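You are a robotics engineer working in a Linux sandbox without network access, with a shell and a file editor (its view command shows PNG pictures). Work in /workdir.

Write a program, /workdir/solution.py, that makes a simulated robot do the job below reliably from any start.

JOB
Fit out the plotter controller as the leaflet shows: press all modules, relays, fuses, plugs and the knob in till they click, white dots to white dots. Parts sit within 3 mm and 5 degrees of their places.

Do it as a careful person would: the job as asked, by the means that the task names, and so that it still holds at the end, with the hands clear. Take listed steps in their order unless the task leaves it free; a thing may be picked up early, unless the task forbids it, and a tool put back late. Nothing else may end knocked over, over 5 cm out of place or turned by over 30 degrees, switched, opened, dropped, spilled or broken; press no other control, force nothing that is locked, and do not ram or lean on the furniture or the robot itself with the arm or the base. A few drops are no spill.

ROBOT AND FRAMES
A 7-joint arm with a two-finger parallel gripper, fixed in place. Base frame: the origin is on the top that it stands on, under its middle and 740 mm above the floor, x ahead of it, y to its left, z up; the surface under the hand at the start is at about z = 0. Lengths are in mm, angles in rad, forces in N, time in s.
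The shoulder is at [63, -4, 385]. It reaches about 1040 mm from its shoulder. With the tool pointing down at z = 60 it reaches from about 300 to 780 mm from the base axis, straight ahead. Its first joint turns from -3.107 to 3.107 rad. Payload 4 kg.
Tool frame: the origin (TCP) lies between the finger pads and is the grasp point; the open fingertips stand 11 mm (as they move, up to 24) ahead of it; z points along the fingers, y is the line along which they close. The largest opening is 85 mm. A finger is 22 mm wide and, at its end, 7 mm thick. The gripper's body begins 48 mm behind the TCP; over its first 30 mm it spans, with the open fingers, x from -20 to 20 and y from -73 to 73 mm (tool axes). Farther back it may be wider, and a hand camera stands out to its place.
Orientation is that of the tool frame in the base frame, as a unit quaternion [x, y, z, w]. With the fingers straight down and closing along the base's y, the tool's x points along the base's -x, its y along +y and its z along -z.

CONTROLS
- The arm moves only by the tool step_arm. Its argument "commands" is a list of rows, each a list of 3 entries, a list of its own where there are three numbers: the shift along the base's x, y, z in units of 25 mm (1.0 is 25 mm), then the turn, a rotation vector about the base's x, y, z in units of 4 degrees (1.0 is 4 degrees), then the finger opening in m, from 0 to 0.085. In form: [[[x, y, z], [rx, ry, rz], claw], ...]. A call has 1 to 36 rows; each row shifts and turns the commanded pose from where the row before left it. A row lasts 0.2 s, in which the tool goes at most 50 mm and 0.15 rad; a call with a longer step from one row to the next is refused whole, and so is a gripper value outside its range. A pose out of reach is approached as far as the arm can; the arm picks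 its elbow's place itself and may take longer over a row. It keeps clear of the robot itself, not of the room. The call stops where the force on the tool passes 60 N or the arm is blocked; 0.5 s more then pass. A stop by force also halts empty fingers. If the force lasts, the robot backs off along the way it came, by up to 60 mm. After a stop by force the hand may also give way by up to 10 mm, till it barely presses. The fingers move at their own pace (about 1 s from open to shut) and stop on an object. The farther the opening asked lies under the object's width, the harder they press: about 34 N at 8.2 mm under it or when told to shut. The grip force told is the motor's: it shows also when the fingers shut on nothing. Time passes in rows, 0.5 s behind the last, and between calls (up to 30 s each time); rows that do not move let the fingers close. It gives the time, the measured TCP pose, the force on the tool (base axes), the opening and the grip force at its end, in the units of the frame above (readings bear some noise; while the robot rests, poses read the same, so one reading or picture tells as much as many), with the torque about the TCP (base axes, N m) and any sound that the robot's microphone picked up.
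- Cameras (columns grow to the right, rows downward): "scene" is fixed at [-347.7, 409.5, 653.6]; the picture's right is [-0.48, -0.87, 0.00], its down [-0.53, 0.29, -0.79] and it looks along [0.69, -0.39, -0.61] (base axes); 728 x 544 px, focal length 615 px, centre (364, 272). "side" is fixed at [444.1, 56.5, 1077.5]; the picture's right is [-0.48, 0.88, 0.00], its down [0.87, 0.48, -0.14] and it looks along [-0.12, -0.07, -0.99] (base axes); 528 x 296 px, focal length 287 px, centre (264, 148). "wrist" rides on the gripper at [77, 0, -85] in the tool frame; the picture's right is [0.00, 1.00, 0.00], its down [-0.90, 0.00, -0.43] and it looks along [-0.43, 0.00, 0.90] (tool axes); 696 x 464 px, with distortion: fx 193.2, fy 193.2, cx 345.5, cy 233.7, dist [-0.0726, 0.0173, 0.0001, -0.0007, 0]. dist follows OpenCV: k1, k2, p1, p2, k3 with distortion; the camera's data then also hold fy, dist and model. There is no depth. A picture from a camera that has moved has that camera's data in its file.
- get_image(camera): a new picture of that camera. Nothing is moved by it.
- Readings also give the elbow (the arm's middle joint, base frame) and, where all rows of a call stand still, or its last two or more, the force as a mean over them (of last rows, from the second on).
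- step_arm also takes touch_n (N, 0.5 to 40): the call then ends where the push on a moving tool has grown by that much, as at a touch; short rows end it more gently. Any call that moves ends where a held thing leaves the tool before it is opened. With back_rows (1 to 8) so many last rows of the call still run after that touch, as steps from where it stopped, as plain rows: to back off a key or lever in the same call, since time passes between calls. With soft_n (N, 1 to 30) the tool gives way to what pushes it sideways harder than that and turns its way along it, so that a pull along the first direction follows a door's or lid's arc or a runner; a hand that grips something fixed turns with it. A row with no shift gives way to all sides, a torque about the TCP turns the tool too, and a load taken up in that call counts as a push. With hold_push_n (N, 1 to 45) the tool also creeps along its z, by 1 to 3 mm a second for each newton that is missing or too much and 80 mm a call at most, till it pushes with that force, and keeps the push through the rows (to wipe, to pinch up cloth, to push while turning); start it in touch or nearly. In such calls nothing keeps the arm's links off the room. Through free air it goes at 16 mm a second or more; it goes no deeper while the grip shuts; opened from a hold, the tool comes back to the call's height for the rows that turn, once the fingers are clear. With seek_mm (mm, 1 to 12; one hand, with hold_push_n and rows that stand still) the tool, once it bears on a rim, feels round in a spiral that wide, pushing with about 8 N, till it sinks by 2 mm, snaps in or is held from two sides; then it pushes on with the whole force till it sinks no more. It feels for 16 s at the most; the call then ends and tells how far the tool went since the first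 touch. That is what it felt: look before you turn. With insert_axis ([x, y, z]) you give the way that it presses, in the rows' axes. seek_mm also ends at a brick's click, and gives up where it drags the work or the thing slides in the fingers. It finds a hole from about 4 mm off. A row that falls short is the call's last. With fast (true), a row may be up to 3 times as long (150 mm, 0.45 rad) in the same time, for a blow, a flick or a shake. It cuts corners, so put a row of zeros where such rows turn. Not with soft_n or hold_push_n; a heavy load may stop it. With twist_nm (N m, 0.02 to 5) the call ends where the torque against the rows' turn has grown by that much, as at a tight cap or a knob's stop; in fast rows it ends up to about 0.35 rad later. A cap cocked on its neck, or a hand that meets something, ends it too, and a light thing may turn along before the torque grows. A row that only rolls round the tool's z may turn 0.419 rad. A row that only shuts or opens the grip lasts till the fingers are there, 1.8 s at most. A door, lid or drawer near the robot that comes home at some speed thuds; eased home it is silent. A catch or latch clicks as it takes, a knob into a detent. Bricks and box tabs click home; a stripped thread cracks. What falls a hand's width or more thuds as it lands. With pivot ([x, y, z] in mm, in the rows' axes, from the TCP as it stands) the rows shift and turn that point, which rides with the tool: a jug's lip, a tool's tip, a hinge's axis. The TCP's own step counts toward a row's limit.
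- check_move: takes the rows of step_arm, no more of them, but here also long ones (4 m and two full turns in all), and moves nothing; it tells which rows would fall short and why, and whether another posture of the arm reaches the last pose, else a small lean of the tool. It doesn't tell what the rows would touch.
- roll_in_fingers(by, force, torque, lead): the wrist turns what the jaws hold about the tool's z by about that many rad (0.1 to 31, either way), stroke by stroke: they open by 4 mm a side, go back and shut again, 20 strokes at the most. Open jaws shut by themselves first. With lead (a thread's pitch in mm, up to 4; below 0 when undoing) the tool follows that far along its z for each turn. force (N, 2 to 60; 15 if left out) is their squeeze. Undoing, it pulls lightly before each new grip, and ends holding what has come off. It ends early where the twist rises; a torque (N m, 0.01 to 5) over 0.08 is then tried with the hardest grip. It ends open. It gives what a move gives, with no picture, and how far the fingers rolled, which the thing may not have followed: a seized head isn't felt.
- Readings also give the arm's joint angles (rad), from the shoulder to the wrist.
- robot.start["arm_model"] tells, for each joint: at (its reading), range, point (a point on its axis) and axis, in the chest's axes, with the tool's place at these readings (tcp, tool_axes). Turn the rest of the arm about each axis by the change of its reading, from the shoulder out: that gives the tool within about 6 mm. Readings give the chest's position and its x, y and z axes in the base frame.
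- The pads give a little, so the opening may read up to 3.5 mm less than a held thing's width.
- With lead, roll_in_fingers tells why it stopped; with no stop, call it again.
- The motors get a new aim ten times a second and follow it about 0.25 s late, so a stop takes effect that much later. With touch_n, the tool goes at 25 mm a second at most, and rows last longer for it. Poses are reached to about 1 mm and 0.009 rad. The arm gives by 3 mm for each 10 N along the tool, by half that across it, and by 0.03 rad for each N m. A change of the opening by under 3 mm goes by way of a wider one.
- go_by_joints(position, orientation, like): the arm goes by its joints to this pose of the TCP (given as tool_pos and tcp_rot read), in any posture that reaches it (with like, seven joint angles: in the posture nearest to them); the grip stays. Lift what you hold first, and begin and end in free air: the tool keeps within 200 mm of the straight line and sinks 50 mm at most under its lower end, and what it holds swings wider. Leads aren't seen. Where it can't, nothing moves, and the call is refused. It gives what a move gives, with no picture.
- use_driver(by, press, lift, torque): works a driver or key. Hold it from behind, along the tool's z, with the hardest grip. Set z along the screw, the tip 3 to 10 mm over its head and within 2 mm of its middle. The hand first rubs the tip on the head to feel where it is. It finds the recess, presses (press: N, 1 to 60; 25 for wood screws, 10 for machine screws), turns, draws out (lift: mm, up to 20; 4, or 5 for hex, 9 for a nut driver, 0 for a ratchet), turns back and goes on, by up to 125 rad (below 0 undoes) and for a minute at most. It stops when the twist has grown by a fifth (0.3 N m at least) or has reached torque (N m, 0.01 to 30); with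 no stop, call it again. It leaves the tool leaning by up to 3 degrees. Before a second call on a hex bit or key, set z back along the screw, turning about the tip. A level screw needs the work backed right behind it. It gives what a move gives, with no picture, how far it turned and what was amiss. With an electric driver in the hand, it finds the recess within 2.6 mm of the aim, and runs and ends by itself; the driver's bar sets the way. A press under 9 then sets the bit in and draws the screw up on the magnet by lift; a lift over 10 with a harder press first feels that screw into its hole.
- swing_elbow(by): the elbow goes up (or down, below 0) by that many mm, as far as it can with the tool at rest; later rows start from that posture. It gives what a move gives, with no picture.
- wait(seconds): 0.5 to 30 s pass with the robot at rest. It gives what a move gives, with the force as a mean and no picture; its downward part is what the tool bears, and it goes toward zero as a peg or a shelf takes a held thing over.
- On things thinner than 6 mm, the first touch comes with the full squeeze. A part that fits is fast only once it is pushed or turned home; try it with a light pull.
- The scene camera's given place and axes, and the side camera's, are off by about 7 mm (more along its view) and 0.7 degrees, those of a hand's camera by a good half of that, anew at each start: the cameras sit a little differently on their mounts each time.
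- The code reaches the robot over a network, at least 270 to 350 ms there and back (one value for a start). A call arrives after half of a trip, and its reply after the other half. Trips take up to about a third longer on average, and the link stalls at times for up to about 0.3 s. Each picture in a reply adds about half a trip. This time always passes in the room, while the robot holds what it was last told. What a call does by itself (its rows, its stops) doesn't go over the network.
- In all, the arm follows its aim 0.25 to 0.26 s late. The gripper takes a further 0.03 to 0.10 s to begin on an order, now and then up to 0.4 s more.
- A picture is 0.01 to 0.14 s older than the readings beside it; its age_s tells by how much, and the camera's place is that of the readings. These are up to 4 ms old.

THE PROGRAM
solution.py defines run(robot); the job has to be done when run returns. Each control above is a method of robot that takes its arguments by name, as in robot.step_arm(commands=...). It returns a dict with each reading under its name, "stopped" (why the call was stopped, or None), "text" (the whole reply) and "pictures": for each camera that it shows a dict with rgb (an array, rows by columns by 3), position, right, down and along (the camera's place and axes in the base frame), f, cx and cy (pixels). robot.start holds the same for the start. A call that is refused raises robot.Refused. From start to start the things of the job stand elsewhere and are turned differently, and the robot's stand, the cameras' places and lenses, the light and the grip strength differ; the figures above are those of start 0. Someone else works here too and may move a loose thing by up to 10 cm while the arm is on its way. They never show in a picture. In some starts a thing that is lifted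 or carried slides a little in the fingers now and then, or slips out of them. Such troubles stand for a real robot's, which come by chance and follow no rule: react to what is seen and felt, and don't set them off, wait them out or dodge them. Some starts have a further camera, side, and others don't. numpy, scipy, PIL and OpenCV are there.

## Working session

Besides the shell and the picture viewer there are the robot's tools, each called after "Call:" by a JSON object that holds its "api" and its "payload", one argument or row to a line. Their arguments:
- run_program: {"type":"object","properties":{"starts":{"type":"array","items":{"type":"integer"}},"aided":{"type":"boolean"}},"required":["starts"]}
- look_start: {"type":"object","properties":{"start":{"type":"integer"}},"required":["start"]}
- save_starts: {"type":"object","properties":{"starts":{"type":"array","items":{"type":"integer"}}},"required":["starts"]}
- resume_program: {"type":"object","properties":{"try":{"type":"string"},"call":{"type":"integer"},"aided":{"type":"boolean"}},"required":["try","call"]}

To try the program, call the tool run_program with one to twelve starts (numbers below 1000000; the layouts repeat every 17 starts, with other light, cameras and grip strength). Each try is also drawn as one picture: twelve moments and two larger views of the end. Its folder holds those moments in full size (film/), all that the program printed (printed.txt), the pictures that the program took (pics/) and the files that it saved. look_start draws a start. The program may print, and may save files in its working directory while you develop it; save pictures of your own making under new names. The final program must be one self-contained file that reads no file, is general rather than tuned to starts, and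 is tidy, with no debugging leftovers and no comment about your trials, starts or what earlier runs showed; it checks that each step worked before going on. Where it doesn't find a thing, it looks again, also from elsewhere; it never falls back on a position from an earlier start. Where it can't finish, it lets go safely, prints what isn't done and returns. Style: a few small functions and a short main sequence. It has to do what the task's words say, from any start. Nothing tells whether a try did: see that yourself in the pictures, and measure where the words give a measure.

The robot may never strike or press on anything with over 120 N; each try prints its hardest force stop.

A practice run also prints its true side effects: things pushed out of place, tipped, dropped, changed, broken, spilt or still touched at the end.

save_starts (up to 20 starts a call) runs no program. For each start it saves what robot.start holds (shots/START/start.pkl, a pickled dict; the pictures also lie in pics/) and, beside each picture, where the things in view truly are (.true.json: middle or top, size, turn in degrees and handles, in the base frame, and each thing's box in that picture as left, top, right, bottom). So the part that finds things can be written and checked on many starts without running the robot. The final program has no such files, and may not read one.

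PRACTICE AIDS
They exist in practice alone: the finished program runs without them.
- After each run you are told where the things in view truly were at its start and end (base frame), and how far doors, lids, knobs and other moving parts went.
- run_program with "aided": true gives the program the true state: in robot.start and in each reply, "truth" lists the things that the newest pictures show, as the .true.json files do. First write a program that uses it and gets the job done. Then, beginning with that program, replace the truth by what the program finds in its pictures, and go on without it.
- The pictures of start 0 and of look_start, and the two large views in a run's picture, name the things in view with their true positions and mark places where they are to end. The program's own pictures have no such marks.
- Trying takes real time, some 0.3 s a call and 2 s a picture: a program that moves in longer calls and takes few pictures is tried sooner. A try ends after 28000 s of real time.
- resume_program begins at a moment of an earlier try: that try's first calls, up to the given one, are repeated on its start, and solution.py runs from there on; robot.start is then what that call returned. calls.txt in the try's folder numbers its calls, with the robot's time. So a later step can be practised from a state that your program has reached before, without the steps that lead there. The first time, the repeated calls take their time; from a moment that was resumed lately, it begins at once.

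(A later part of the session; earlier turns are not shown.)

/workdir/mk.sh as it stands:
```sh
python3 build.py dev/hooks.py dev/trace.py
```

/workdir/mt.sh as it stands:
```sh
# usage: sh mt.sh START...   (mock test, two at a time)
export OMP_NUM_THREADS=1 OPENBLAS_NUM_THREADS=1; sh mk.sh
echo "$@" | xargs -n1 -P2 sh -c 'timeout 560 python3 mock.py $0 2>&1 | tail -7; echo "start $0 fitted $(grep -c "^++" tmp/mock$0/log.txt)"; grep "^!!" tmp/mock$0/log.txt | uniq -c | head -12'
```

```bash
cd /workdir && export OMP_NUM_THREADS=1 OPENBLAS_NUM_THREADS=1; sh mt.sh 11 8; cp -r src tmp/src_021; (nohup nice python3 mc3.py dropped 'range(0,400)' > tmp/d1.txt 2>&1 &) ; (nohup nice python3 mc3.py moved 'range(0,500)' > tmp/m1.txt 2>&1 &)
```

```text
8 robot time 1058 cpu 152 
start 8 fitted 16
MOCK: out of reach [-5.8   6.92 -0.61  0.66  0.55 -0.  ]
MOCK: out of reach [-8.88 -7.14  0.51 -0.65  0.81 -0.  ]
MOCK: out of reach [-7.97 -6.41  0.65 -0.59  0.73 -0.  ]
MOCK: out of reach [-7.97 -6.41  0.65 -0.59  0.73 -0.  ]
MOCK: out of reach [-7.57 -6.08 -0.24 -0.55  0.69 -0.  ]
MOCK: out of reach [-7.57 -6.08 -0.24 -0.55  0.69 -0.  ]
11 robot time 1144 cpu 161 
start 11 fitted 16
```

Call:
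{"api": "run_program", "payload": {
  "starts": [1015,1014,1016,1011,1012,1005,1006,1007,1008,1000,1002,1013]
}}

```text
start 1015: the program ran to its end; ended at 2429 s after 976 calls; force stops 0; side effects: none; picture: runs/021_start1015/film.png
truly, at the start (base frame, mm): controller main board middle [458.0, -228.0, 21.0], turned -101.0 degrees; purple driver module middle [852.0, -233.0, 8.0], turned -98.0 degrees; purple driver module middle [769.0, -292.0, 20.0], turned 83.0 degrees; purple driver module middle [609.0, -368.0, 20.0], turned 174.0 degrees; purple driver module middle [568.0, -393.0, 11.0], turned -88.0 degrees; green motor plug middle [327.0, -291.0, 11.0], turned 15.0 degrees; green motor plug middle [62.0, -259.0, 11.0], turned -57.0 degrees; green motor plug middle [101.0, -217.0, 20.0], turned -106.0 degrees; green motor plug middle [197.0, -410.0, 11.0], turned 3.0 degrees; orange power plug middle [383.0, -396.0, 11.0], turned -103.0 degrees; red blade fuse middle [321.0, -236.0, 3.0], turned 175.0 degrees; yellow blade fuse middle [176.0, -480.0, 3.0], turned 128.0 degrees; blue relay middle [273.0, -410.0, 10.0], turned 163.0 degrees; blue relay middle [247.0, -389.0, 11.0], turned -87.0 degrees; red processor module middle [734.0, -480.0, 9.0], turned -174.0 degrees; grey display module middle [718.0, -171.0, 17.0], turned 124.0 degrees
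truly, at the end (base frame, mm): controller main board middle [458.0, -229.0, 21.0], turned -101.0 degrees; purple driver module middle [468.0, -234.0, 33.0], turned -101.0 degrees; purple driver module middle [475.0, -193.0, 33.0], turned -101.0 degrees; purple driver module middle [483.0, -152.0, 33.0], turned -101.0 degrees; purple driver module middle [460.0, -276.0, 33.0], turned -101.0 degrees; green motor plug middle [518.0, -201.0, 34.0], turned -101.0 degrees; green motor plug middle [511.0, -243.0, 34.0], turned -101.0 degrees; green motor plug middle [526.0, -160.0, 34.0], turned -101.0 degrees; green motor plug middle [503.0, -284.0, 34.0], turned -101.0 degrees; orange power plug middle [496.0, -323.0, 34.0], turned -101.0 degrees; red blade fuse middle [464.0, -317.0, 32.0], turned -101.0 degrees; yellow blade fuse middle [433.0, -311.0, 32.0], turned 79.0 degrees; blue relay middle [405.0, -276.0, 33.0], turned -101.0 degrees; blue relay middle [399.0, -307.0, 33.0], turned -100.0 degrees; red processor module middle [431.0, -145.0, 31.0], turned -101.0 degrees; grey display module middle [420.0, -203.0, 31.0], turned -100.0 degrees

start 1014: the program ran to its end; ended at 1577 s after 646 calls; force stops 0; side effects: none; picture: runs/021_start1014/film.png
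truly, at the start (base frame, mm): controller main board middle [330.0, 211.0, 21.0], turned 6.0 degrees; purple driver module middle [403.0, 517.0, 20.0], turned 77.0 degrees; purple driver module middle [298.0, 462.0, 20.0], turned 130.0 degrees; purple driver module middle [476.0, 354.0, 11.0], turned 159.0 degrees; purple driver module middle [237.0, 494.0, 20.0], turned -108.0 degrees; green motor plug middle [354.0, -204.0, 6.0], turned -94.0 degrees; green motor plug middle [246.0, -171.0, 20.0], turned -111.0 degrees; green motor plug middle [171.0, -4.0, 11.0], turned 83.0 degrees; green motor plug middle [271.0, -107.0, 20.0], turned -164.0 degrees; orange power plug middle [331.0, -88.0, 20.0], turned 165.0 degrees; red blade fuse middle [412.0, -195.0, 3.0], turned 168.0 degrees; yellow blade fuse middle [207.0, -237.0, 3.0], turned -177.0 degrees; blue relay middle [137.0, 261.0, 11.0], turned 3.0 degrees; blue relay middle [283.0, -192.0, 10.0], turned -9.0 degrees; red processor module middle [20.0, 442.0, 9.0], turned 119.0 degrees; grey display module middle [334.0, 402.0, 17.0], turned 151.0 degrees
truly, at the end (base frame, mm): controller main board middle [330.0, 211.0, 21.0], turned 6.0 degrees; purple driver module middle [333.0, 221.0, 33.0], turned 6.0 degrees; purple driver module middle [374.0, 225.0, 33.0], turned 6.0 degrees; purple driver module middle [249.0, 213.0, 33.0], turned 6.0 degrees; purple driver module middle [291.0, 217.0, 33.0], turned 6.0 degrees; green motor plug middle [245.0, 257.0, 34.0], turned 6.0 degrees; green motor plug middle [370.0, 269.0, 34.0], turned 6.0 degrees; green motor plug middle [287.0, 261.0, 34.0], turned 6.0 degrees; green motor plug middle [329.0, 265.0, 34.0], turned 6.0 degrees; orange power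 plug middle [410.0, 273.0, 34.0], turned 6.0 degrees; red blade fuse middle [413.0, 241.0, 32.0], turned -174.0 degrees; yellow blade fuse middle [417.0, 209.0, 32.0], turned 6.0 degrees; blue relay middle [390.0, 173.0, 33.0], turned 6.0 degrees; blue relay middle [422.0, 176.0, 33.0], turned 6.0 degrees; red processor module middle [258.0, 162.0, 31.0], turned 6.0 degrees; grey display module middle [316.0, 167.0, 31.0], turned 6.0 degrees

start 1016: the program ran to its end; ended at 1806 s after 715 calls; force stops 0; side effects: none; picture: runs/021_start1016/film.png
truly, at the start (base frame, mm): controller main board middle [348.0, 458.0, 21.0], turned -89.0 degrees; purple driver module middle [91.0, 600.0, 11.0], turned -137.0 degrees; purple driver module middle [546.0, 758.0, 11.0], turned 133.0 degrees; purple driver module middle [170.0, 780.0, 11.0], turned -83.0 degrees; purple driver module middle [348.0, 625.0, 20.0], turned -152.0 degrees; green motor plug middle [360.0, 44.0, 11.0], turned 117.0 degrees; green motor plug middle [511.0, 142.0, 11.0], turned 15.0 degrees; green motor plug middle [218.0, 316.0, 11.0], turned -27.0 degrees; green motor plug middle [219.0, 192.0, 20.0], turned 75.0 degrees; red blade fuse middle [338.0, 281.0, 12.0], turned 18.0 degrees; yellow blade fuse middle [249.0, 246.0, 13.0], turned 76.0 degrees; blue relay middle [230.0, 536.0, 11.0], turned -20.0 degrees; blue relay middle [169.0, 524.0, 11.0], turned 90.0 degrees; red processor module middle [229.0, 623.0, 18.0], turned 62.0 degrees; grey display module middle [296.0, 637.0, 17.0], turned 26.0 degrees; black menu knob middle [201.0, 702.0, 17.0], turned -49.0 degrees
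truly, at the end (base frame, mm): controller main board middle [348.0, 458.0, 21.0], turned -89.0 degrees; purple driver module middle [358.0, 496.0, 33.0], turned -89.0 degrees; purple driver module middle [359.0, 412.0, 33.0], turned -89.0 degrees; purple driver module middle [358.0, 538.0, 33.0], turned -89.0 degrees; purple driver module middle [358.0, 454.0, 33.0], turned -90.0 degrees; green motor plug middle [401.0, 538.0, 34.0], turned -90.0 degrees; green motor plug middle [403.0, 412.0, 34.0], turned -90.0 degrees; green motor plug middle [402.0, 454.0, 34.0], turned -90.0 degrees; green motor plug middle [402.0, 496.0, 34.0], turned -90.0 degrees; orange power plug middle [403.0, 372.0, 34.0], turned -89.0 degrees; red blade fuse middle [371.0, 372.0, 33.0], turned -89.0 degrees; yellow blade fuse middle [339.0, 372.0, 33.0], turned -89.0 degrees; blue relay middle [305.0, 370.0, 33.0], turned -90.0 degrees; blue relay middle [305.0, 401.0, 33.0], turned -90.0 degrees; red processor module middle [306.0, 534.0, 31.0], turned -89.0 degrees; grey display module middle [306.0, 475.0, 31.0], turned -89.0 degrees

start 1011: the program ran to its end; ended at 1750 s after 725 calls; force stops 0; side effects: none; picture: runs/021_start1011/film.png
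truly, at the start (base frame, mm): controller main board middle [295.0, 333.0, 21.0], turned -1.0 degrees; purple driver module middle [39.0, 319.0, 20.0], turned 166.0 degrees; purple driver module middle [13.0, 476.0, 8.0], turned 5.0 degrees; purple driver module middle [53.0, 419.0, 20.0], turned 12.0 degrees; purple driver module middle [-90.0, 273.0, 11.0], turned -162.0 degrees; green motor plug middle [456.0, 233.0, 20.0], turned -35.0 degrees; green motor plug middle [641.0, 316.0, 20.0], turned 171.0 degrees; green motor plug middle [667.0, 468.0, 11.0], turned -64.0 degrees; green motor plug middle [739.0, 284.0, 11.0], turned 110.0 degrees; orange power plug middle [573.0, 240.0, 20.0], turned -80.0 degrees; red blade fuse middle [614.0, 213.0, 12.0], turned -164.0 degrees; yellow blade fuse middle [414.0, 129.0, 3.0], turned 146.0 degrees; blue relay middle [519.0, 319.0, 20.0], turned -47.0 degrees; blue relay middle [444.0, 185.0, 11.0], turned 67.0 degrees; red processor module middle [201.0, 444.0, 9.0], turned 3.0 degrees; grey display module middle [308.0, 185.0, 8.0], turned -116.0 degrees
truly, at the end (base frame, mm): controller main board middle [295.0, 333.0, 21.0], turned -1.0 degrees; purple driver module middle [341.0, 342.0, 33.0], turned -1.0 degrees; purple driver module middle [299.0, 343.0, 33.0], turned -1.0 degrees; purple driver module middle [215.0, 343.0, 33.0], turned -1.0 degrees; purple driver module middle [257.0, 343.0, 33.0], turned 0.0 degrees; green motor plug middle [300.0, 386.0, 34.0], turned 0.0 degrees; green motor plug middle [258.0, 387.0, 34.0], turned 0.0 degrees; green motor plug middle [216.0, 387.0, 34.0], turned -1.0 degrees; green motor plug middle [342.0, 386.0, 34.0], turned -1.0 degrees; orange power plug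 middle [382.0, 386.0, 34.0], turned 0.0 degrees; red blade fuse middle [382.0, 354.0, 32.0], turned -1.0 degrees; yellow blade fuse middle [381.0, 322.0, 32.0], turned -1.0 degrees; blue relay middle [351.0, 288.0, 33.0], turned 0.0 degrees; blue relay middle [383.0, 288.0, 33.0], turned 0.0 degrees; red processor module middle [218.0, 291.0, 31.0], turned -1.0 degrees; grey display module middle [277.0, 291.0, 31.0], turned 0.0 degrees

start 1012: the program ran to its end; ended at 1700 s after 730 calls; force stops 0; side effects: none; picture: runs/021_start1012/film.png
truly, at the start (base frame, mm): controller main board middle [285.0, 400.0, 21.0], turned -90.0 degrees; purple driver module middle [142.0, 601.0, 20.0], turned -57.0 degrees; purple driver module middle [224.0, 711.0, 20.0], turned -31.0 degrees; purple driver module middle [399.0, 636.0, 8.0], turned -154.0 degrees; purple driver module middle [167.0, 651.0, 20.0], turned -159.0 degrees; green motor plug middle [146.0, 486.0, 11.0], turned 111.0 degrees; green motor plug middle [395.0, 478.0, 11.0], turned 4.0 degrees; green motor plug middle [107.0, 259.0, 11.0], turned 89.0 degrees; green motor plug middle [446.0, 5.0, 11.0], turned -125.0 degrees; orange power plug middle [339.0, 205.0, 20.0], turned -151.0 degrees; red blade fuse middle [358.0, 153.0, 12.0], turned -27.0 degrees; yellow blade fuse middle [184.0, 285.0, 3.0], turned -56.0 degrees; blue relay middle [89.0, 453.0, 11.0], turned 120.0 degrees; blue relay middle [291.0, 192.0, 20.0], turned -107.0 degrees; red processor module middle [83.0, 697.0, 9.0], turned 9.0 degrees; grey display module middle [440.0, 723.0, 8.0], turned -100.0 degrees
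truly, at the end (base frame, mm): controller main board middle [285.0, 400.0, 21.0], turned -90.0 degrees; purple driver module middle [295.0, 354.0, 33.0], turned -90.0 degrees; purple driver module middle [295.0, 480.0, 33.0], turned -90.0 degrees; purple driver module middle [295.0, 438.0, 33.0], turned -90.0 degrees; purple driver module middle [295.0, 396.0, 33.0], turned -90.0 degrees; green motor plug middle [339.0, 480.0, 34.0], turned -90.0 degrees; green motor plug middle [339.0, 396.0, 34.0], turned -90.0 degrees; green motor plug middle [339.0, 354.0, 34.0], turned -90.0 degrees; green motor plug middle [339.0, 438.0, 34.0], turned -90.0 degrees; orange power plug middle [339.0, 314.0, 34.0], turned -90.0 degrees; yellow blade fuse middle [275.0, 314.0, 32.0], turned -90.0 degrees; blue relay middle [241.0, 312.0, 33.0], turned -90.0 degrees; blue relay middle [241.0, 344.0, 33.0], turned -90.0 degrees; red processor module middle [243.0, 477.0, 31.0], turned -90.0 degrees; grey display module middle [243.0, 418.0, 31.0], turned -89.0 degrees; black menu knob middle [241.0, 375.0, 40.0], turned -178.0 degrees

start 1005: the program did not end by itself; ended at 1793 s after 747 calls; force stops 0; side effects: none; picture: runs/021_start1005/film.png
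truly, at the start (base frame, mm): controller main board middle [335.0, 400.0, 21.0], turned -90.0 degrees; purple driver module middle [414.0, 676.0, 20.0], turned 31.0 degrees; purple driver module middle [158.0, 479.0, 11.0], turned 178.0 degrees; purple driver module middle [222.0, 549.0, 20.0], turned -74.0 degrees; purple driver module middle [171.0, 688.0, 11.0], turned -138.0 degrees; green motor plug middle [147.0, 398.0, 11.0], turned -104.0 degrees; green motor plug middle [216.0, 407.0, 11.0], turned -32.0 degrees; green motor plug middle [498.0, 27.0, 11.0], turned 166.0 degrees; green motor plug middle [330.0, 195.0, 20.0], turned -153.0 degrees; orange power plug middle [268.0, 116.0, 20.0], turned -133.0 degrees; red blade fuse middle [381.0, 264.0, 6.0], turned -153.0 degrees; yellow blade fuse middle [355.0, 76.0, 12.0], turned 178.0 degrees; blue relay middle [159.0, 240.0, 8.0], turned -87.0 degrees; blue relay middle [362.0, 12.0, 11.0], turned -124.0 degrees; red processor module middle [246.0, 716.0, 18.0], turned 116.0 degrees; grey display module middle [181.0, 552.0, 12.0], turned -98.0 degrees
truly, at the end (base frame, mm): controller main board middle [335.0, 400.0, 21.0], turned -90.0 degrees; purple driver module middle [345.0, 354.0, 33.0], turned -90.0 degrees; purple driver module middle [345.0, 438.0, 33.0], turned -90.0 degrees; purple driver module middle [345.0, 480.0, 33.0], turned -90.0 degrees; purple driver module middle [345.0, 396.0, 33.0], turned -90.0 degrees; green motor plug middle [389.0, 438.0, 34.0], turned -90.0 degrees; green motor plug middle [389.0, 354.0, 34.0], turned -90.0 degrees; green motor plug middle [389.0, 480.0, 34.0], turned -90.0 degrees; green motor plug middle [389.0, 396.0, 34.0], turned -90.0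 degrees; orange power plug middle [389.0, 314.0, 34.0], turned -90.0 degrees; red blade fuse middle [357.0, 315.0, 32.0], turned -90.0 degrees; blue relay middle [291.0, 344.0, 33.0], turned -90.0 degrees; blue relay middle [291.0, 312.0, 33.0], turned -89.0 degrees; red processor module middle [293.0, 477.0, 31.0], turned -90.0 degrees; grey display module middle [293.0, 418.0, 31.0], turned -90.0 degrees; black menu knob middle [357.0, 536.0, 9.0], turned -4.0 degrees

start 1006: the program ran to its end; ended at 1616 s after 680 calls; force stops 0; side effects: none; picture: runs/021_start1006/film.png
truly, at the start (base frame, mm): controller main board middle [450.0, -285.0, 21.0], turned 180.0 degrees; purple driver module middle [822.0, -287.0, 20.0], turned -94.0 degrees; purple driver module middle [703.0, -219.0, 20.0], turned 93.0 degrees; purple driver module middle [773.0, -159.0, 20.0], turned -33.0 degrees; purple driver module middle [327.0, -403.0, 11.0], turned -75.0 degrees; green motor plug middle [203.0, -145.0, 20.0], turned -156.0 degrees; green motor plug middle [93.0, -238.0, 20.0], turned 169.0 degrees; green motor plug middle [338.0, -132.0, 6.0], turned -118.0 degrees; green motor plug middle [222.0, -286.0, 20.0], turned 157.0 degrees; orange power plug middle [361.0, -90.0, 11.0], turned 28.0 degrees; red blade fuse middle [114.0, -170.0, 12.0], turned 163.0 degrees; yellow blade fuse middle [318.0, -27.0, 3.0], turned -155.0 degrees; blue relay middle [106.0, -360.0, 17.0], turned 90.0 degrees; blue relay middle [300.0, -204.0, 20.0], turned 28.0 degrees; red processor module middle [455.0, -165.0, 9.0], turned -28.0 degrees; grey display module middle [626.0, -205.0, 17.0], turned -123.0 degrees
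truly, at the end (base frame, mm): controller main board middle [450.0, -285.0, 21.0], turned 180.0 degrees; purple driver module middle [488.0, -295.0, 33.0], turned 180.0 degrees; purple driver module middle [530.0, -295.0, 33.0], turned 180.0 degrees; purple driver module middle [446.0, -295.0, 33.0], turned 180.0 degrees; purple driver module middle [404.0, -295.0, 33.0], turned 180.0 degrees; green motor plug middle [488.0, -339.0, 34.0], turned 179.0 degrees; green motor plug middle [446.0, -339.0, 34.0], turned 180.0 degrees; green motor plug middle [530.0, -339.0, 34.0], turned 179.0 degrees; green motor plug middle [404.0, -339.0, 34.0], turned 180.0 degrees; orange power plug middle [364.0, -339.0, 34.0], turned 180.0 degrees; red blade fuse middle [365.0, -307.0, 33.0], turned 180.0 degrees; yellow blade fuse middle [364.0, -275.0, 32.0], turned 180.0 degrees; blue relay middle [362.0, -241.0, 33.0], turned -180.0 degrees; blue relay middle [394.0, -241.0, 33.0], turned -180.0 degrees; red processor module middle [527.0, -243.0, 31.0], turned -180.0 degrees; grey display module middle [468.0, -243.0, 31.0], turned 180.0 degrees

start 1007: the program ran to its end; ended at 1691 s after 702 calls; force stops 0; side effects: none; picture: runs/021_start1007/film.png
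truly, at the start (base frame, mm): controller main board middle [439.0, -115.0, 21.0], turned 99.0 degrees; purple driver module middle [829.0, -445.0, 11.0], turned -151.0 degrees; purple driver module middle [672.0, -96.0, 11.0], turned -126.0 degrees; purple driver module middle [381.0, -322.0, 11.0], turned -91.0 degrees; purple driver module middle [700.0, -204.0, 20.0], turned 97.0 degrees; green motor plug middle [246.0, -244.0, 20.0], turned 69.0 degrees; green motor plug middle [50.0, -272.0, 6.0], turned 118.0 degrees; green motor plug middle [81.0, -408.0, 6.0], turned 17.0 degrees; green motor plug middle [35.0, -207.0, 6.0], turned -93.0 degrees; orange power plug middle [581.0, -255.0, 11.0], turned 56.0 degrees; red blade fuse middle [129.0, -397.0, 3.0], turned 93.0 degrees; yellow blade fuse middle [345.0, -373.0, 3.0], turned 117.0 degrees; blue relay middle [440.0, -371.0, 11.0], turned 13.0 degrees; blue relay middle [207.0, -485.0, 11.0], turned 137.0 degrees; red processor module middle [649.0, -165.0, 18.0], turned 75.0 degrees; grey display module middle [795.0, -183.0, 17.0], turned 24.0 degrees
truly, at the end (base frame, mm): controller main board middle [439.0, -115.0, 21.0], turned 99.0 degrees; purple driver module middle [441.0, -196.0, 33.0], turned 98.0 degrees; purple driver module middle [429.0, -113.0, 33.0], turned 99.0 degrees; purple driver module middle [422.0, -71.0, 33.0], turned 99.0 degrees; purple driver module middle [435.0, -154.0, 33.0], turned 98.0 degrees; green motor plug middle [385.0, -119.0, 34.0], turned 99.0 degrees; green motor plug middle [391.0, -161.0, 34.0], turned 98.0 degrees; green motor plug middle [379.0, -78.0, 34.0], turned 99.0 degrees; green motor plug middle [398.0, -202.0, 34.0], turned 98.0 degrees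; orange power plug middle [373.0, -38.0, 34.0], turned 98.0 degrees; red blade fuse middle [405.0, -34.0, 33.0], turned 99.0 degrees; yellow blade fuse middle [436.0, -29.0, 32.0], turned -81.0 degrees; blue relay middle [474.0, -53.0, 33.0], turned 99.0 degrees; blue relay middle [469.0, -22.0, 33.0], turned 99.0 degrees; red processor module middle [492.0, -185.0, 31.0], turned 99.0 degrees; grey display module middle [483.0, -127.0, 31.0], turned 99.0 degrees

start 1008: the program ran to its end; ended at 1855 s after 783 calls; force stops 0; side effects: none; picture: runs/021_start1008/film.png
truly, at the start (base frame, mm): controller main board middle [391.0, -94.0, 21.0], turned -136.0 degrees; purple driver module middle [324.0, 140.0, 11.0], turned 151.0 degrees; purple driver module middle [613.0, -35.0, 11.0], turned -69.0 degrees; purple driver module middle [480.0, 206.0, 20.0], turned -114.0 degrees; purple driver module middle [397.0, 134.0, 20.0], turned 170.0 degrees; green motor plug middle [212.0, -274.0, 20.0], turned -173.0 degrees; green motor plug middle [54.0, -296.0, 20.0], turned 64.0 degrees; green motor plug middle [267.0, -150.0, 6.0], turned 129.0 degrees; green motor plug middle [234.0, -476.0, 11.0], turned 140.0 degrees; orange power plug middle [220.0, -400.0, 11.0], turned 61.0 degrees; red blade fuse middle [192.0, -306.0, 12.0], turned -118.0 degrees; yellow blade fuse middle [187.0, -93.0, 3.0], turned 41.0 degrees; blue relay middle [78.0, -365.0, 10.0], turned -176.0 degrees; blue relay middle [261.0, -68.0, 11.0], turned -159.0 degrees; red processor module middle [692.0, -73.0, 9.0], turned 68.0 degrees; grey display module middle [658.0, 143.0, 17.0], turned 35.0 degrees
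truly, at the end (base frame, mm): controller main board middle [391.0, -94.0, 21.0], turned -136.0 degrees; purple driver module middle [395.0, -104.0, 33.0], turned -136.0 degrees; purple driver module middle [365.0, -133.0, 33.0], turned -136.0 degrees; purple driver module middle [455.0, -45.0, 33.0], turned -136.0 degrees; purple driver module middle [425.0, -74.0, 33.0], turned -135.0 degrees; green motor plug middle [426.0, -135.0, 34.0], turned -135.0 degrees; green motor plug middle [456.0, -106.0, 34.0], turned -136.0 degrees; green motor plug middle [486.0, -76.0, 34.0], turned -136.0 degrees; green motor plug middle [396.0, -164.0, 34.0], turned -136.0 degrees; orange power plug middle [368.0, -192.0, 34.0], turned -135.0 degrees; red blade fuse middle [345.0, -169.0, 32.0], turned -136.0 degrees; yellow blade fuse middle [323.0, -147.0, 32.0], turned -136.0 degrees; blue relay middle [320.0, -102.0, 33.0], turned -135.0 degrees; blue relay middle [297.0, -124.0, 33.0], turned -135.0 degrees; red processor module middle [416.0, -10.0, 31.0], turned -136.0 degrees; grey display module middle [375.0, -51.0, 31.0], turned -136.0 degrees

start 1000: the program ran to its end; ended at 1713 s after 741 calls; force stops 0; side effects: none; picture: runs/021_start1000/film.png
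truly, at the start (base frame, mm): controller main board middle [285.0, 400.0, 21.0], turned -90.0 degrees; purple driver module middle [161.0, 506.0, 11.0], turned -83.0 degrees; purple driver module middle [180.0, 639.0, 20.0], turned 163.0 degrees; purple driver module middle [40.0, 506.0, 11.0], turned 94.0 degrees; purple driver module middle [40.0, 670.0, 11.0], turned 160.0 degrees; green motor plug middle [407.0, 290.0, 11.0], turned -117.0 degrees; green motor plug middle [138.0, 287.0, 11.0], turned -51.0 degrees; green motor plug middle [231.0, 74.0, 20.0], turned -27.0 degrees; green motor plug middle [391.0, 248.0, 11.0], turned -137.0 degrees; orange power plug middle [353.0, 66.0, 20.0], turned 26.0 degrees; red blade fuse middle [532.0, 114.0, 3.0], turned 16.0 degrees; yellow blade fuse middle [416.0, 95.0, 3.0], turned -30.0 degrees; blue relay middle [50.0, 373.0, 11.0], turned 146.0 degrees; blue relay middle [139.0, 152.0, 20.0], turned 140.0 degrees; red processor module middle [284.0, 765.0, 18.0], turned 20.0 degrees; grey display module middle [112.0, 400.0, 8.0], turned 43.0 degrees
truly, at the end (base frame, mm): controller main board middle [285.0, 400.0, 21.0], turned -90.0 degrees; purple driver module middle [295.0, 438.0, 33.0], turned -90.0 degrees; purple driver module middle [295.0, 396.0, 33.0], turned -90.0 degrees; purple driver module middle [295.0, 354.0, 33.0], turned -90.0 degrees; purple driver module middle [295.0, 480.0, 33.0], turned -90.0 degrees; green motor plug middle [339.0, 396.0, 34.0], turned -90.0 degrees; green motor plug middle [339.0, 354.0, 34.0], turned -90.0 degrees; green motor plug middle [339.0, 480.0, 34.0], turned -90.0 degrees; green motor plug middle [339.0, 438.0, 34.0], turned -90.0 degrees; orange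 power plug middle [339.0, 314.0, 34.0], turned -90.0 degrees; red blade fuse middle [307.0, 314.0, 32.0], turned -90.0 degrees; yellow blade fuse middle [275.0, 314.0, 32.0], turned -90.0 degrees; blue relay middle [241.0, 312.0, 33.0], turned -90.0 degrees; blue relay middle [241.0, 344.0, 33.0], turned -90.0 degrees; red processor module middle [243.0, 477.0, 31.0], turned -90.0 degrees; grey display module middle [243.0, 418.0, 31.0], turned -90.0 degrees

start 1002: the program ran to its end; ended at 1365 s after 589 calls; force stops 0; side effects: none; picture: runs/021_start1002/film.png
truly, at the start (base frame, mm): controller main board middle [520.0, 46.0, 21.0], turned -135.0 degrees; purple driver module middle [699.0, 194.0, 20.0], turned 62.0 degrees; purple driver module middle [705.0, 341.0, 20.0], turned 142.0 degrees; purple driver module middle [633.0, 146.0, 20.0], turned -87.0 degrees; purple driver module middle [778.0, 304.0, 20.0], turned 19.0 degrees; green motor plug middle [389.0, 184.0, 11.0], turned -80.0 degrees; green motor plug middle [223.0, -170.0, 20.0], turned 136.0 degrees; green motor plug middle [414.0, -296.0, 11.0], turned -102.0 degrees; green motor plug middle [451.0, -173.0, 11.0], turned 98.0 degrees; orange power plug middle [346.0, -144.0, 20.0], turned 6.0 degrees; red blade fuse middle [468.0, -99.0, 7.0], turned 139.0 degrees; yellow blade fuse middle [491.0, -306.0, 3.0], turned -109.0 degrees; blue relay middle [414.0, 105.0, 11.0], turned 12.0 degrees; blue relay middle [372.0, 4.0, 10.0], turned 158.0 degrees; red processor module middle [675.0, 278.0, 18.0], turned -19.0 degrees; grey display module middle [492.0, 223.0, 8.0], turned 2.0 degrees
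truly, at the end (base frame, mm): controller main board middle [520.0, 46.0, 21.0], turned -135.0 degrees; purple driver module middle [524.0, 36.0, 33.0], turned -135.0 degrees; purple driver module middle [584.0, 95.0, 33.0], turned -135.0 degrees; purple driver module middle [554.0, 66.0, 33.0], turned -135.0 degrees; purple driver module middle [494.0, 6.0, 33.0], turned -135.0 degrees; green motor plug middle [555.0, 5.0, 34.0], turned -135.0 degrees; green motor plug middle [585.0, 35.0, 34.0], turned -135.0 degrees; green motor plug middle [526.0, -25.0, 34.0], turned -135.0 degrees; green motor plug middle [615.0, 64.0, 34.0], turned -135.0 degrees; orange power plug middle [497.0, -53.0, 34.0], turned -135.0 degrees; yellow blade fuse middle [452.0, -8.0, 32.0], turned -135.0 degrees; blue relay middle [427.0, 15.0, 33.0], turned -135.0 degrees; blue relay middle [449.0, 38.0, 33.0], turned -135.0 degrees; red processor module middle [544.0, 130.0, 31.0], turned -135.0 degrees; grey display module middle [503.0, 88.0, 31.0], turned -135.0 degrees; black menu knob middle [471.0, 59.0, 40.0], turned 141.0 degrees

start 1013: the program ran to its end; ended at 1522 s after 629 calls; force stops 0; side effects: none; picture: runs/021_start1013/film.png
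truly, at the start (base frame, mm): controller main board middle [357.0, 81.0, 21.0], turned 135.0 degrees; purple driver module middle [165.0, 123.0, 20.0], turned -144.0 degrees; purple driver module middle [53.0, 269.0, 20.0], turned -162.0 degrees; purple driver module middle [269.0, 421.0, 11.0], turned 55.0 degrees; purple driver module middle [432.0, 167.0, 11.0], turned -36.0 degrees; green motor plug middle [309.0, -72.0, 11.0], turned 140.0 degrees; green motor plug middle [557.0, -98.0, 20.0], turned -128.0 degrees; green motor plug middle [515.0, 116.0, 11.0], turned -72.0 degrees; green motor plug middle [485.0, -236.0, 20.0], turned 45.0 degrees; orange power plug middle [689.0, 40.0, 11.0], turned 12.0 degrees; red blade fuse middle [563.0, -2.0, 12.0], turned -90.0 degrees; yellow blade fuse middle [638.0, -179.0, 12.0], turned -137.0 degrees; blue relay middle [333.0, -102.0, 11.0], turned 97.0 degrees; blue relay middle [817.0, -90.0, 11.0], turned -98.0 degrees; red processor module middle [121.0, 253.0, 18.0], turned -76.0 degrees; grey display module middle [285.0, 465.0, 8.0], turned -37.0 degrees
truly, at the end (base frame, mm): controller main board middle [357.0, 81.0, 21.0], turned 135.0 degrees; purple driver module middle [318.0, 107.0, 33.0], turned 135.0 degrees; purple driver module middle [377.0, 47.0, 33.0], turned 134.0 degrees; purple driver module middle [347.0, 77.0, 33.0], turned 135.0 degrees; purple driver module middle [406.0, 17.0, 33.0], turned 135.0 degrees; green motor plug middle [375.0, -14.0, 34.0], turned 135.0 degrees; green motor plug middle [286.0, 76.0, 34.0], turned 135.0 degrees; green motor plug middle [345.0, 16.0, 34.0], turned 135.0 degrees; green motor plug middle [316.0, 46.0, 34.0], turned 135.0 degrees;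 orange power plug middle [258.0, 105.0, 34.0], turned 134.0 degrees; red blade fuse middle [281.0, 127.0, 32.0], turned -45.0 degrees; yellow blade fuse middle [304.0, 150.0, 32.0], turned -45.0 degrees; blue relay middle [326.0, 175.0, 33.0], turned 135.0 degrees; blue relay middle [349.0, 152.0, 33.0], turned 135.0 degrees; red processor module middle [441.0, 56.0, 31.0], turned 135.0 degrees; grey display module middle [399.0, 98.0, 31.0], turned 135.0 degrees
```

```bash
cd /workdir; for d in runs/021_*; do echo "$d fitted $(grep -c '^++' $d/log.txt) $(tail -1 $d/log.txt)"; grep '^!!' $d/log.txt | uniq -c; done; tail -40 runs/021_start1005/log.txt | cut -c1-220; cat runs/021_start1005/printed.txt | tail; grep -c . tmp/d1.txt tmp/m1.txt; grep -h -E "BAD|NOWAY|noroute" tmp/d1.txt tmp/m1.txt | cut -c1-200
```

```text
runs/021_start1000 fitted 16 cpu 200 real 2343
      1 !! the red fuse is no longer where it was
      1 !! the processor did not click
runs/021_start1002 fitted 16 cpu 164 real 1976
runs/021_start1005 fitted 14 == knob [357.4 536.3   9.1] yaw -1.8 up [0. 1. 0.] m 0.78 lead 4.5
      7 !! the fingers met something
      1 !! the relay is no longer where it was
      1 !! the knob slipped out of the fingers
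runs/021_start1006 fitted 16 cpu 190 real 2252
      1 !! the motor plug slipped out of the fingers
      1 !! the driver slipped out of the fingers
runs/021_start1007 fitted 16 cpu 218 real 2252
      1 !! the motor plug slipped out of the fingers
runs/021_start1008 fitted 16 cpu 242 real 2496
      1 !! the fingers met something
runs/021_start1011 fitted 16 cpu 200 real 2327
runs/021_start1012 fitted 16 cpu 220 real 2380
runs/021_start1013 fitted 16 cpu 181 real 2076
      1 !! the display slipped out of the fingers
      1 !! the relay is no longer where it was
runs/021_start1014 fitted 16 cpu 195 real 2247
runs/021_start1015 fitted 16 cpu 323 real 2762
      1 !! the processor slipped out of the fingers
runs/021_start1016 fitted 16 cpu 219 real 2375
    #718 step t1733/2241 d [ -0.     0.   -20.25] g25.7 {'touch_n': 6} -> [334.4, 556.2, 61.6] F [0.4, -0.4, -0.8] w 26.1 0.1
    #719 shot 167 pick knob
  confirm [-0.05  0.02]
    #720 step t1736/2243 d [ -0.42   0.07 -24.78] g25.7 {'touch_n': 6} -> [333.4, 556.2, 36.3] F [0.1, -0.1, -0.05] w 26.1 0.0
    #721 step t1737/2244 d [0.35 0.04 0.31] g25.7  -> [333.5, 556.4, 36.6] F [0.2, -0.5, -1.2] w 26.1 0.0
    #722 step t1738/2244 d [ 0.29 -0.08  0.13] g25.7  -> [333.9, 556.1, 36.6] F [-0.6, 0.5, -0.8] w 26.1 0.1
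    #723 step t1740/2245 d [0. 0. 0.] g0.0  -> [334.0, 556.4, 37.0] F [0.02, 0.03, 0.04] w 17.9 21.9
    #724 step t1742/2247 d [0. 0. 6.] g0.0  -> [334.7, 556.6, 42.7] F [0.14, 0.14, -0.07] w 17.9 22.1
    #725 step t1743/2249 d [ 0.  0. 39.] g0.0  -> [334.7, 556.0, 82.1] F [-0.3, -0.8, 0.7] w 4.3 1.2
  held [-0.06  0.   19.95]
>> press knob
    #726 go_b t1744/2250 dq 0.73 q [ 1.1   1.08 -0.03  1.15  0.04  0.91  0.9 ]  -> [334.6, 556.1, 81.9] F [-0.1, 0.2, -0.7] w 0.0 16.8 stopped: the held thing left the tool; the commanded pose is now the measured one
!! the knob slipped out of the fingers
    #727 step t1746/2251 d [ 0.  0. 45.] g0.0  -> [334.5, 555.1, 127.0] F [0.6, -0.2, -0.4] w 0.0 17.2
    #728 step t1749/2252 d [0. 0. 0.] g85.0  -> [334.5, 555.1, 126.7] F [0.13, -0.15, 0.02] w 84.4 0.1
>> near [334.6 556.1  81.9]
    #729 go_b t1751/2253 dq 0.01 q [ 0.99  1.01  0.01  1.14 -0.01  0.99  0.77]  -> [403.1, 514.4, 125.1] F [-0.5, 0.0, 0.2] w 84.4 0.1
    #730 shot 168 near [334.6 556.1  81.9]
    #731 go_b t1754/2256 dq 0.01 q [ 1.12  1.06  0.01  1.02 -0.01  1.06  0.64]  -> [344.0, 574.3, 125.7] F [0.1, -0.3, -0.3] w 84.4 0.2
    #732 shot 169 near [334.6 556.1  81.9]
    #733 go_b t1756/2258 dq 0.02 q [ 1.17  0.95 -0.02  1.24  0.21  1.26  0.47]  -> [307.8, 448.3, 158.6] F [0.0, -0.3, -0.1] w 84.4 0.0
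    #734 shot 170 near [334.6 556.1  81.9]
>> inspect black [361. 534.   4.]
    #735 go_b t1760/2261 dq 0.00 q [1.22 1.18 0.   1.2  0.79 0.94 1.03]  -> [433.1, 508.2, 65.0] F [0.1, 0.0, -0.7] w 84.4 0.1
    #736 shot 171 inspect black [361. 534.   4.]
    #737 go_b t1763/2263 dq 0.00 q [ 1.21  1.1  -0.02  1.22  0.78  0.98  1.07]  -> [433.8, 508.8, 105.9] F [-0.8, -0.3, 0.4] w 84.4 0.0
    #738 go_b t1767/2265 dq 0.01 q [ 1.09  1.3  -0.02  0.63  0.16  1.51  0.14]  -> [377.9, 520.5, 93.0] F [1.1, 0.1, 0.3] w 84.4 0.0
    #739 go_b t1770/2266 dq 0.02 q [ 0.87  1.31 -0.02  0.69 -0.44  1.56 -0.78]  -> [322.4, 533.6, 111.6] F [0.2, -0.7, -0.3] w 84.4 0.0
    #740 go_b t1771/2267 dq 0.02 q [ 0.87  1.37 -0.02  0.67 -0.44  1.52 -0.76]  -> [322.1, 533.1, 71.1] F [0.1, 0.0, 0.7] w 84.4 0.1
    #741 shot 172 inspect black [361. 534.   4.]
    #742 go_b t1774/2270 dq 0.02 q [ 0.8   1.15 -0.03  1.23 -0.78  1.08 -0.76]  -> [303.5, 544.9, 95.6] F [0.5, 0.0, 0.5] w 84.4 0.1
    #743 go_b t1777/2271 dq 0.03 q [ 0.89  1.03 -0.03  1.6  -1.18  0.59 -0.91]  -> [286.3, 557.7, 71.1] F [0.3, -0.5, -0.3] w 84.4 0.0
    #744 shot 173 inspect black [361. 534.   4.]
  rec 3 display [347.6 518.8  13.7] yaw -180.0 up [ 0. -1.  0.] m 0.21 lead 1.1 5.4 
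  rec 3 knob [357.7 536.4   9.1] yaw -3.5 up [0. 1. 0.] m 0.74 lead 0.1 2.6 
    #745 go_b t1791/2287 dq 0.01 q [1.09 1.29 0.02 0.63 0.04 1.56 0.42]  -> [354.9, 517.2, 99.4] F [-1.1, 0.5, -0.5] w 84.4 0.1
    #746 go_b t1793/2288 dq 0.01 q [1.23 1.38 0.01 0.64 0.44 1.55 0.75]  -> [377.8, 503.6, 76.1] F [-0.5, -0.3, 0.2] w 84.4 0.1
    #747 shot 174 inspect black [361. 534.   4.]
  rec 4 knob [357.4 536.3   9.1] yaw -1.8 up [0. 1. 0.] m 0.78 lead 4.5 3.3 
== knob [357.4 536.3   9.1] yaw -1.8 up [0. 1. 0.] m 0.78 lead 4.5
tmp/d1.txt:57
tmp/m1.txt:456
BAD 4 driver [ 853. -542.   11.] NOWAY NOWAY NOWAY 14
   noroute [ 0.52  0.64  0.35  2.33 -0.8   0.29 -2.6 ] [-0.16  1.5   0.    0.48 -0.73  1.51 -1.04]
   noroute [ 0.52  0.64  0.35  2.33 -0.8   0.29 -2.6 ] [-0.16  1.5   0.    0.48 -0.73  1.51 -1.04]
   noroute [ 0.52  0.64  0.35  2.33 -0.8   0.29 -2.6 ] [-0.16  1.5   0.    0.48 -0.73  1.51 -1.04]
BAD 10 power plug [713. 126.  11.] NOWAY NOWAY NOWAY 10
   noroute [ 0.95  0.71 -0.    2.    0.    0.44  2.19] [ 1.66  0.94 -0.    1.55  0.01  0.65  1.54]
   noroute [ 0.95  0.71 -0.    2.    0.    0.44  2.19] [ 1.66  0.94 -0.    1.55  0.01  0.65  1.54]
   noroute [ 0.95  0.71 -0.    2.    0.    0.44  2.19] [ 1.66  0.94 -0.    1.55  0.01  0.65  1.54]
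BAD 127 driver [ 29. 532.   7.] NOWAY NOWAY NOWAY 35
BAD 242 driver [ 859. -502.   11.] NOWAY NOWAY NOWAY 70
```

```bash
cd /workdir && tail -3 tmp/d1.txt; ps aux | grep mc3 | head; ls runs/021_start1005 | grep -v -E "shot|state"; cat runs/021_start1005/printed.txt; tail -3 runs/021_start1005/calls.txt; grep -n -v "^    #" runs/021_start1005/log.txt | grep -A150 -m1 "== yellow" | cut -c1-200
```

```text
ok  54 relay (90, 0) [ 297. -223.   18.] 3
ok  55 motor plug (0, -90) [ 280. -236.   19.] 2
ok  56 red fuse (90, 0) [ 219. -294.   11.] nudge 0:w19[0 1 0] 38
agent     8901  0.0  0.0   4320  2684 ?        S    03:34   0:00 grep mc3
calls.txt
film
film.png
log.txt
pics
printed.txt
solution.py
745 1790.7 s go_by_joints
746 1792.9 s go_by_joints
747 1793.2 s get_image
457:== yellow fuse [354.9  76.3  11.4] yaw 178.4 up [0. 1. 0.] m 0.73 lead 7.0
458:  grasp True 2 None 0.7
459:  grasp False 7 None 0.7
460:  grasp False 24 None 0.6
461:  grasp False 24 None 0.5
462:>> drag
463:  grasp False 1 None 0.4
464:  grasp False 1 ('18.8', array([-0.  , -0.99, -0.13]), array([0.  , 0.52, 8.68])) 0.3
465:  drag [-1. -4. 16.] [-47.26 -47.26   0.  ] lean 10.0 2.4
475:>> near [331.59  52.98  11.4 ]
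482:>> inspect yellow [338. 137.  12.]
491:  rec 3 yellow fuse [336.  133.5  11.4] yaw 172.9 up [0. 1. 0.] m 0.71 lead 11.2 1.6 
492:== yellow fuse [336.  133.5  11.4] yaw 172.9 up [0. 1. 0.] m 0.71 lead 11.2
493:  grasp True 2 None 0.3
494:  grasp False 7 ('18.8', array([-0., -1.,  0.]), array([-0.  , -0.7 , 12.65])) 0.1
495:>> pick yellow fuse
501:  confirm [0.09 0.06]
503:!! the fingers met something
506:>> near [336.8 136.5  37.6]
513:>> inspect yellow [337. 136.  12.]
523:  rec 3 yellow fuse [336.3 133.6  11.4] yaw 173.1 up [-0.  1.  0.] m 0.73 lead 6.2 1.8 
524:== yellow fuse [336.3 133.6  11.4] yaw 173.1 up [-0.  1.  0.] m 0.73 lead 6.2
525:  grasp True 2 None 0.3
526:  grasp False 7 None 0.8
527:  grasp False 24 None 0.9
528:  grasp False 24 None 0.6
529:>> drag
530:  grasp False 1 ('18.8', array([-0., -1., -0.]), array([-0.  , -0.7 , 12.65])) 0.1
531:  drag [ 4. 23. 10.] [ -18.73 -106.23    0.  ] lean 0.0 1.7
541:>> near [327.41  83.35  11.4 ]
548:>> inspect yellow [339.  49.   4.]
557:  rec 3 yellow fuse [341.9  46.7  11.4] yaw -137.3 up [-0.  1.  0.] m 0.60 lead 1.3 1.5 
560:  rec 4 yellow fuse [341.8  46.6  11.4] yaw -136.5 up [0. 1. 0.] m 0.61 lead 2.7 2.1 
563:  rec 5 yellow fuse [341.9  46.7  11.4] yaw -137.0 up [0. 1. 0.] m 0.63 lead 2.8 2.7 
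564:== yellow fuse [341.9  46.7  11.4] yaw -137.0 up [0. 1. 0.] m 0.63 lead 2.8
565:  grasp False 7 ('18.8', array([-0., -1.,  0.]), array([-0.  , -0.7 , 12.65])) 0.1
566:>> pick yellow fuse
572:  confirm [-0.09  0.17]
574:!! the fingers met something
577:>> near [339.5  48.9  37.2]
584:>> inspect yellow [340.  49.  12.]
593:  rec 3 yellow fuse [341.6  46.8  11.4] yaw -137.8 up [0. 1. 0.] m 0.67 lead 8.0 1.5 
594:== yellow fuse [341.6  46.8  11.4] yaw -137.8 up [0. 1. 0.] m 0.67 lead 8.0
595:  grasp True 2 None 0.1
596:  grasp False 0 None 0.0
597:  grasp False 24 ('18.8', array([-0., -1.,  0.]), array([-0.  , -0.7 , 12.65])) 0.1
598:>> pick yellow fuse
604:  confirm [-0.08  0.16]
606:!! the fingers met something
609:>> near [339.9  49.3  37.6]
616:>> inspect yellow [338.  47.  12.]
624:  rec 3 yellow fuse [341.9  46.6  11.4] yaw -139.5 up [0. 1. 0.] m 0.63 lead 8.4 1.6 
625:== yellow fuse [341.9  46.6  11.4] yaw -139.5 up [0. 1. 0.] m 0.63 lead 8.4
626:  grasp True 2 None 0.1
627:  grasp False 7 ('18.8', array([-0., -1.,  0.]), array([-0.  , -0.7 , 12.65])) 0.0
628:>> pick yellow fuse
634:  confirm [-0.16  0.27]
636:!! the fingers met something
639:>> near [339.2  49.5  37.4]
646:>> inspect yellow [339.  48.  12.]
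654:  rec 3 yellow fuse [341.8  46.6  11.4] yaw -139.2 up [0. 1. 0.] m 0.64 lead 7.8 1.5 
655:== yellow fuse [341.8  46.6  11.4] yaw -139.2 up [0. 1. 0.] m 0.64 lead 7.8
656:  grasp True 2 None 0.1
657:  grasp False 7 ('18.8', array([-0., -1.,  0.]), array([-0.  , -0.7 , 12.65])) 0.1
658:>> pick yellow fuse
664:  confirm [-0.1   0.19]
666:!! the fingers met something
669:>> near [339.3  50.4  37.6]
676:>> inspect yellow [339.  48.  12.]
683:  rec 3 yellow fuse [341.9  46.7  11.4] yaw -140.7 up [0. 1. 0.] m 0.58 lead 7.1 1.9 
684:== yellow fuse [341.9  46.7  11.4] yaw -140.7 up [0. 1. 0.] m 0.58 lead 7.1
685:  grasp True 2 None 0.2
686:  grasp False 0 None 0.0
687:  grasp False 24 ('18.8', array([-0., -1.,  0.]), array([-0.  , -0.7 , 12.65])) 0.1
688:>> pick yellow fuse
694:  confirm [-0.26  0.31]
696:!! the fingers met something
699:>> near [340.1  49.7  37.7]
706:>> inspect yellow [340.  48.  12.]
716:  rec 3 yellow fuse [341.6  46.6  11.4] yaw -139.9 up [-0.  1.  0.] m 0.69 lead 7.2 1.9 
717:== yellow fuse [341.6  46.6  11.4] yaw -139.9 up [-0.  1.  0.] m 0.69 lead 7.2
718:  grasp True 2 None 0.2
719:  grasp False 7 ('18.8', array([-0., -1.,  0.]), array([-0.  , -0.7 , 12.65])) 0.1
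720:>> pick yellow fuse
726:  confirm [-0.11  0.19]
728:!! the fingers met something
730:== red fuse [380.9 264.3   6.4] yaw 27.2 up [ 0.02 -0.92 -0.4 ] m 0.74 lead 9.1
731:  grasp True 2 None 0.5
732:  grasp False 7 None 1.3
733:  grasp False 24 None 1.3
734:  grasp False 24 None 2.6
735:>> drag
736:  grasp False 1 ('18.8', array([0.  , 0.92, 0.38]), array([ 0.  ,  1.94, 13.45])) 0.0
737:  drag [-3. -1. 11.] [64.56 17.3   0.  ] lean 0.0 1.9
752:>> near [412.73 272.88   6.36]
759:>> inspect red [445. 285.   4.]
768:  rec 3 red fuse [446.  281.4   2.4] yaw -153.5 up [-0.  1.  0.] m 0.78 lead 6.9 1.7 
769:  rec 3 processor [436.8 269.1   8.9] yaw 67.4 up [-0. -1.  0.] m 0.08 lead 4.2 6.8 
770:== red fuse [446.  281.4   2.4] yaw -153.5 up [-0.  1.  0.] m 0.78 lead 6.9
771:  grasp True 2 None 0.9
772:  grasp False 7 ('18.8', array([-0., -1., -0.]), array([-0.  , -0.7 , 12.65])) 0.0
773:>> pick red fuse
779:  confirm [-0.2  -0.02]
786:  held [-2.94  0.   23.32]
787:>> put
793:== red fuse [350.3 480.4  46.3] yaw -90.0 up [0. 1. 0.] m 1.00 lead 9.0
794:  grasp True 2 ('18.8', array([ 0.  ,  0.26, -0.97]), array([0.  , 0.91, 9.27])) 0.1
795:>> pick red fuse
801:  confirm [0.84 0.04]
811:  held [ 1.04  0.   23.93]
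812:>> press red fuse
818:  marks 12 [ 0.43 -0.13 -0.06]
823:++ fitted red fuse
824:== processor [245.9 715.9  18.2] yaw 116.5 up [-0. -0.  1.] m 0.81 lead 29.8
825:  grasp True 1 ('17.8', array([ 0.13,  0.  , -0.99]), array([0.09, 0.  , 9.76])) 1.0
826:>> pick processor
832:  confirm [ 0.11 -0.11]
838:  held [ 0.5  0.  24.8]
839:>> press processor
842:  marks 9 [-0.22  0.05 -0.01]
850:++ fitted processor
851:== display [180.9 552.5  11.7] yaw -98.3 up [-0.    0.39  0.92] m 0.74 lead 13.5
852:  grasp True 1 ('27.4', array([ 0.,  0., -1.]), array([0.  , 0.  , 7.45])) 0.7
853:>> pick display
858:  confirm [-0.03 -0.12]
863:  held [-0.22  0.   23.69]
864:>> press display
867:  marks 16 [0.19 0.12 0.06]
873:++ fitted display
874:== relay [159.5 239.5   7.4] yaw -4.9 up [ 1. -0.  0.] m 0.77 lead 4.6
875:  grasp True 2 None 0.5
876:  grasp False 24 None 0.4
877:  grasp False 58 ('18.6', array([-1.,  0., -0.]), array([-3.5 ,  0.  , 14.15])) 0.2
878:>> pick relay
883:  confirm [-0.17 -0.01]
893:  held [-3.41  0.   20.53]
894:>> put
901:== relay [152.7 470.9   7.5] yaw 30.0 up [1. 0. 0.] m 1.00 lead 9.0
902:  grasp True 2 ('18.6', array([-0.5 ,  0.  , -0.87]), array([ 4.85, -0.  , 10.54])) 0.2
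903:>> pick relay
911:  confirm [ 0.23 -0.06]
920:  held [-4.57  0.   26.23]
921:>> press relay
925:  marks 10 [ 0.59 -0.27 -0.05]
934:++ fitted relay
935:== relay [361.7  11.5  10.9] yaw -124.6 up [-0.  0.  1.] m 0.75 lead 19.8
936:  grasp True 1 ('18.6', array([-0.,  0., -1.]), array([-0.  ,  0.  , 12.05])) 0.1
937:>> pick relay
943:!! the relay is no longer where it was
946:>> near [361.6  11.2  60.8]
953:>> inspect blue [354. -21.   4.]
```

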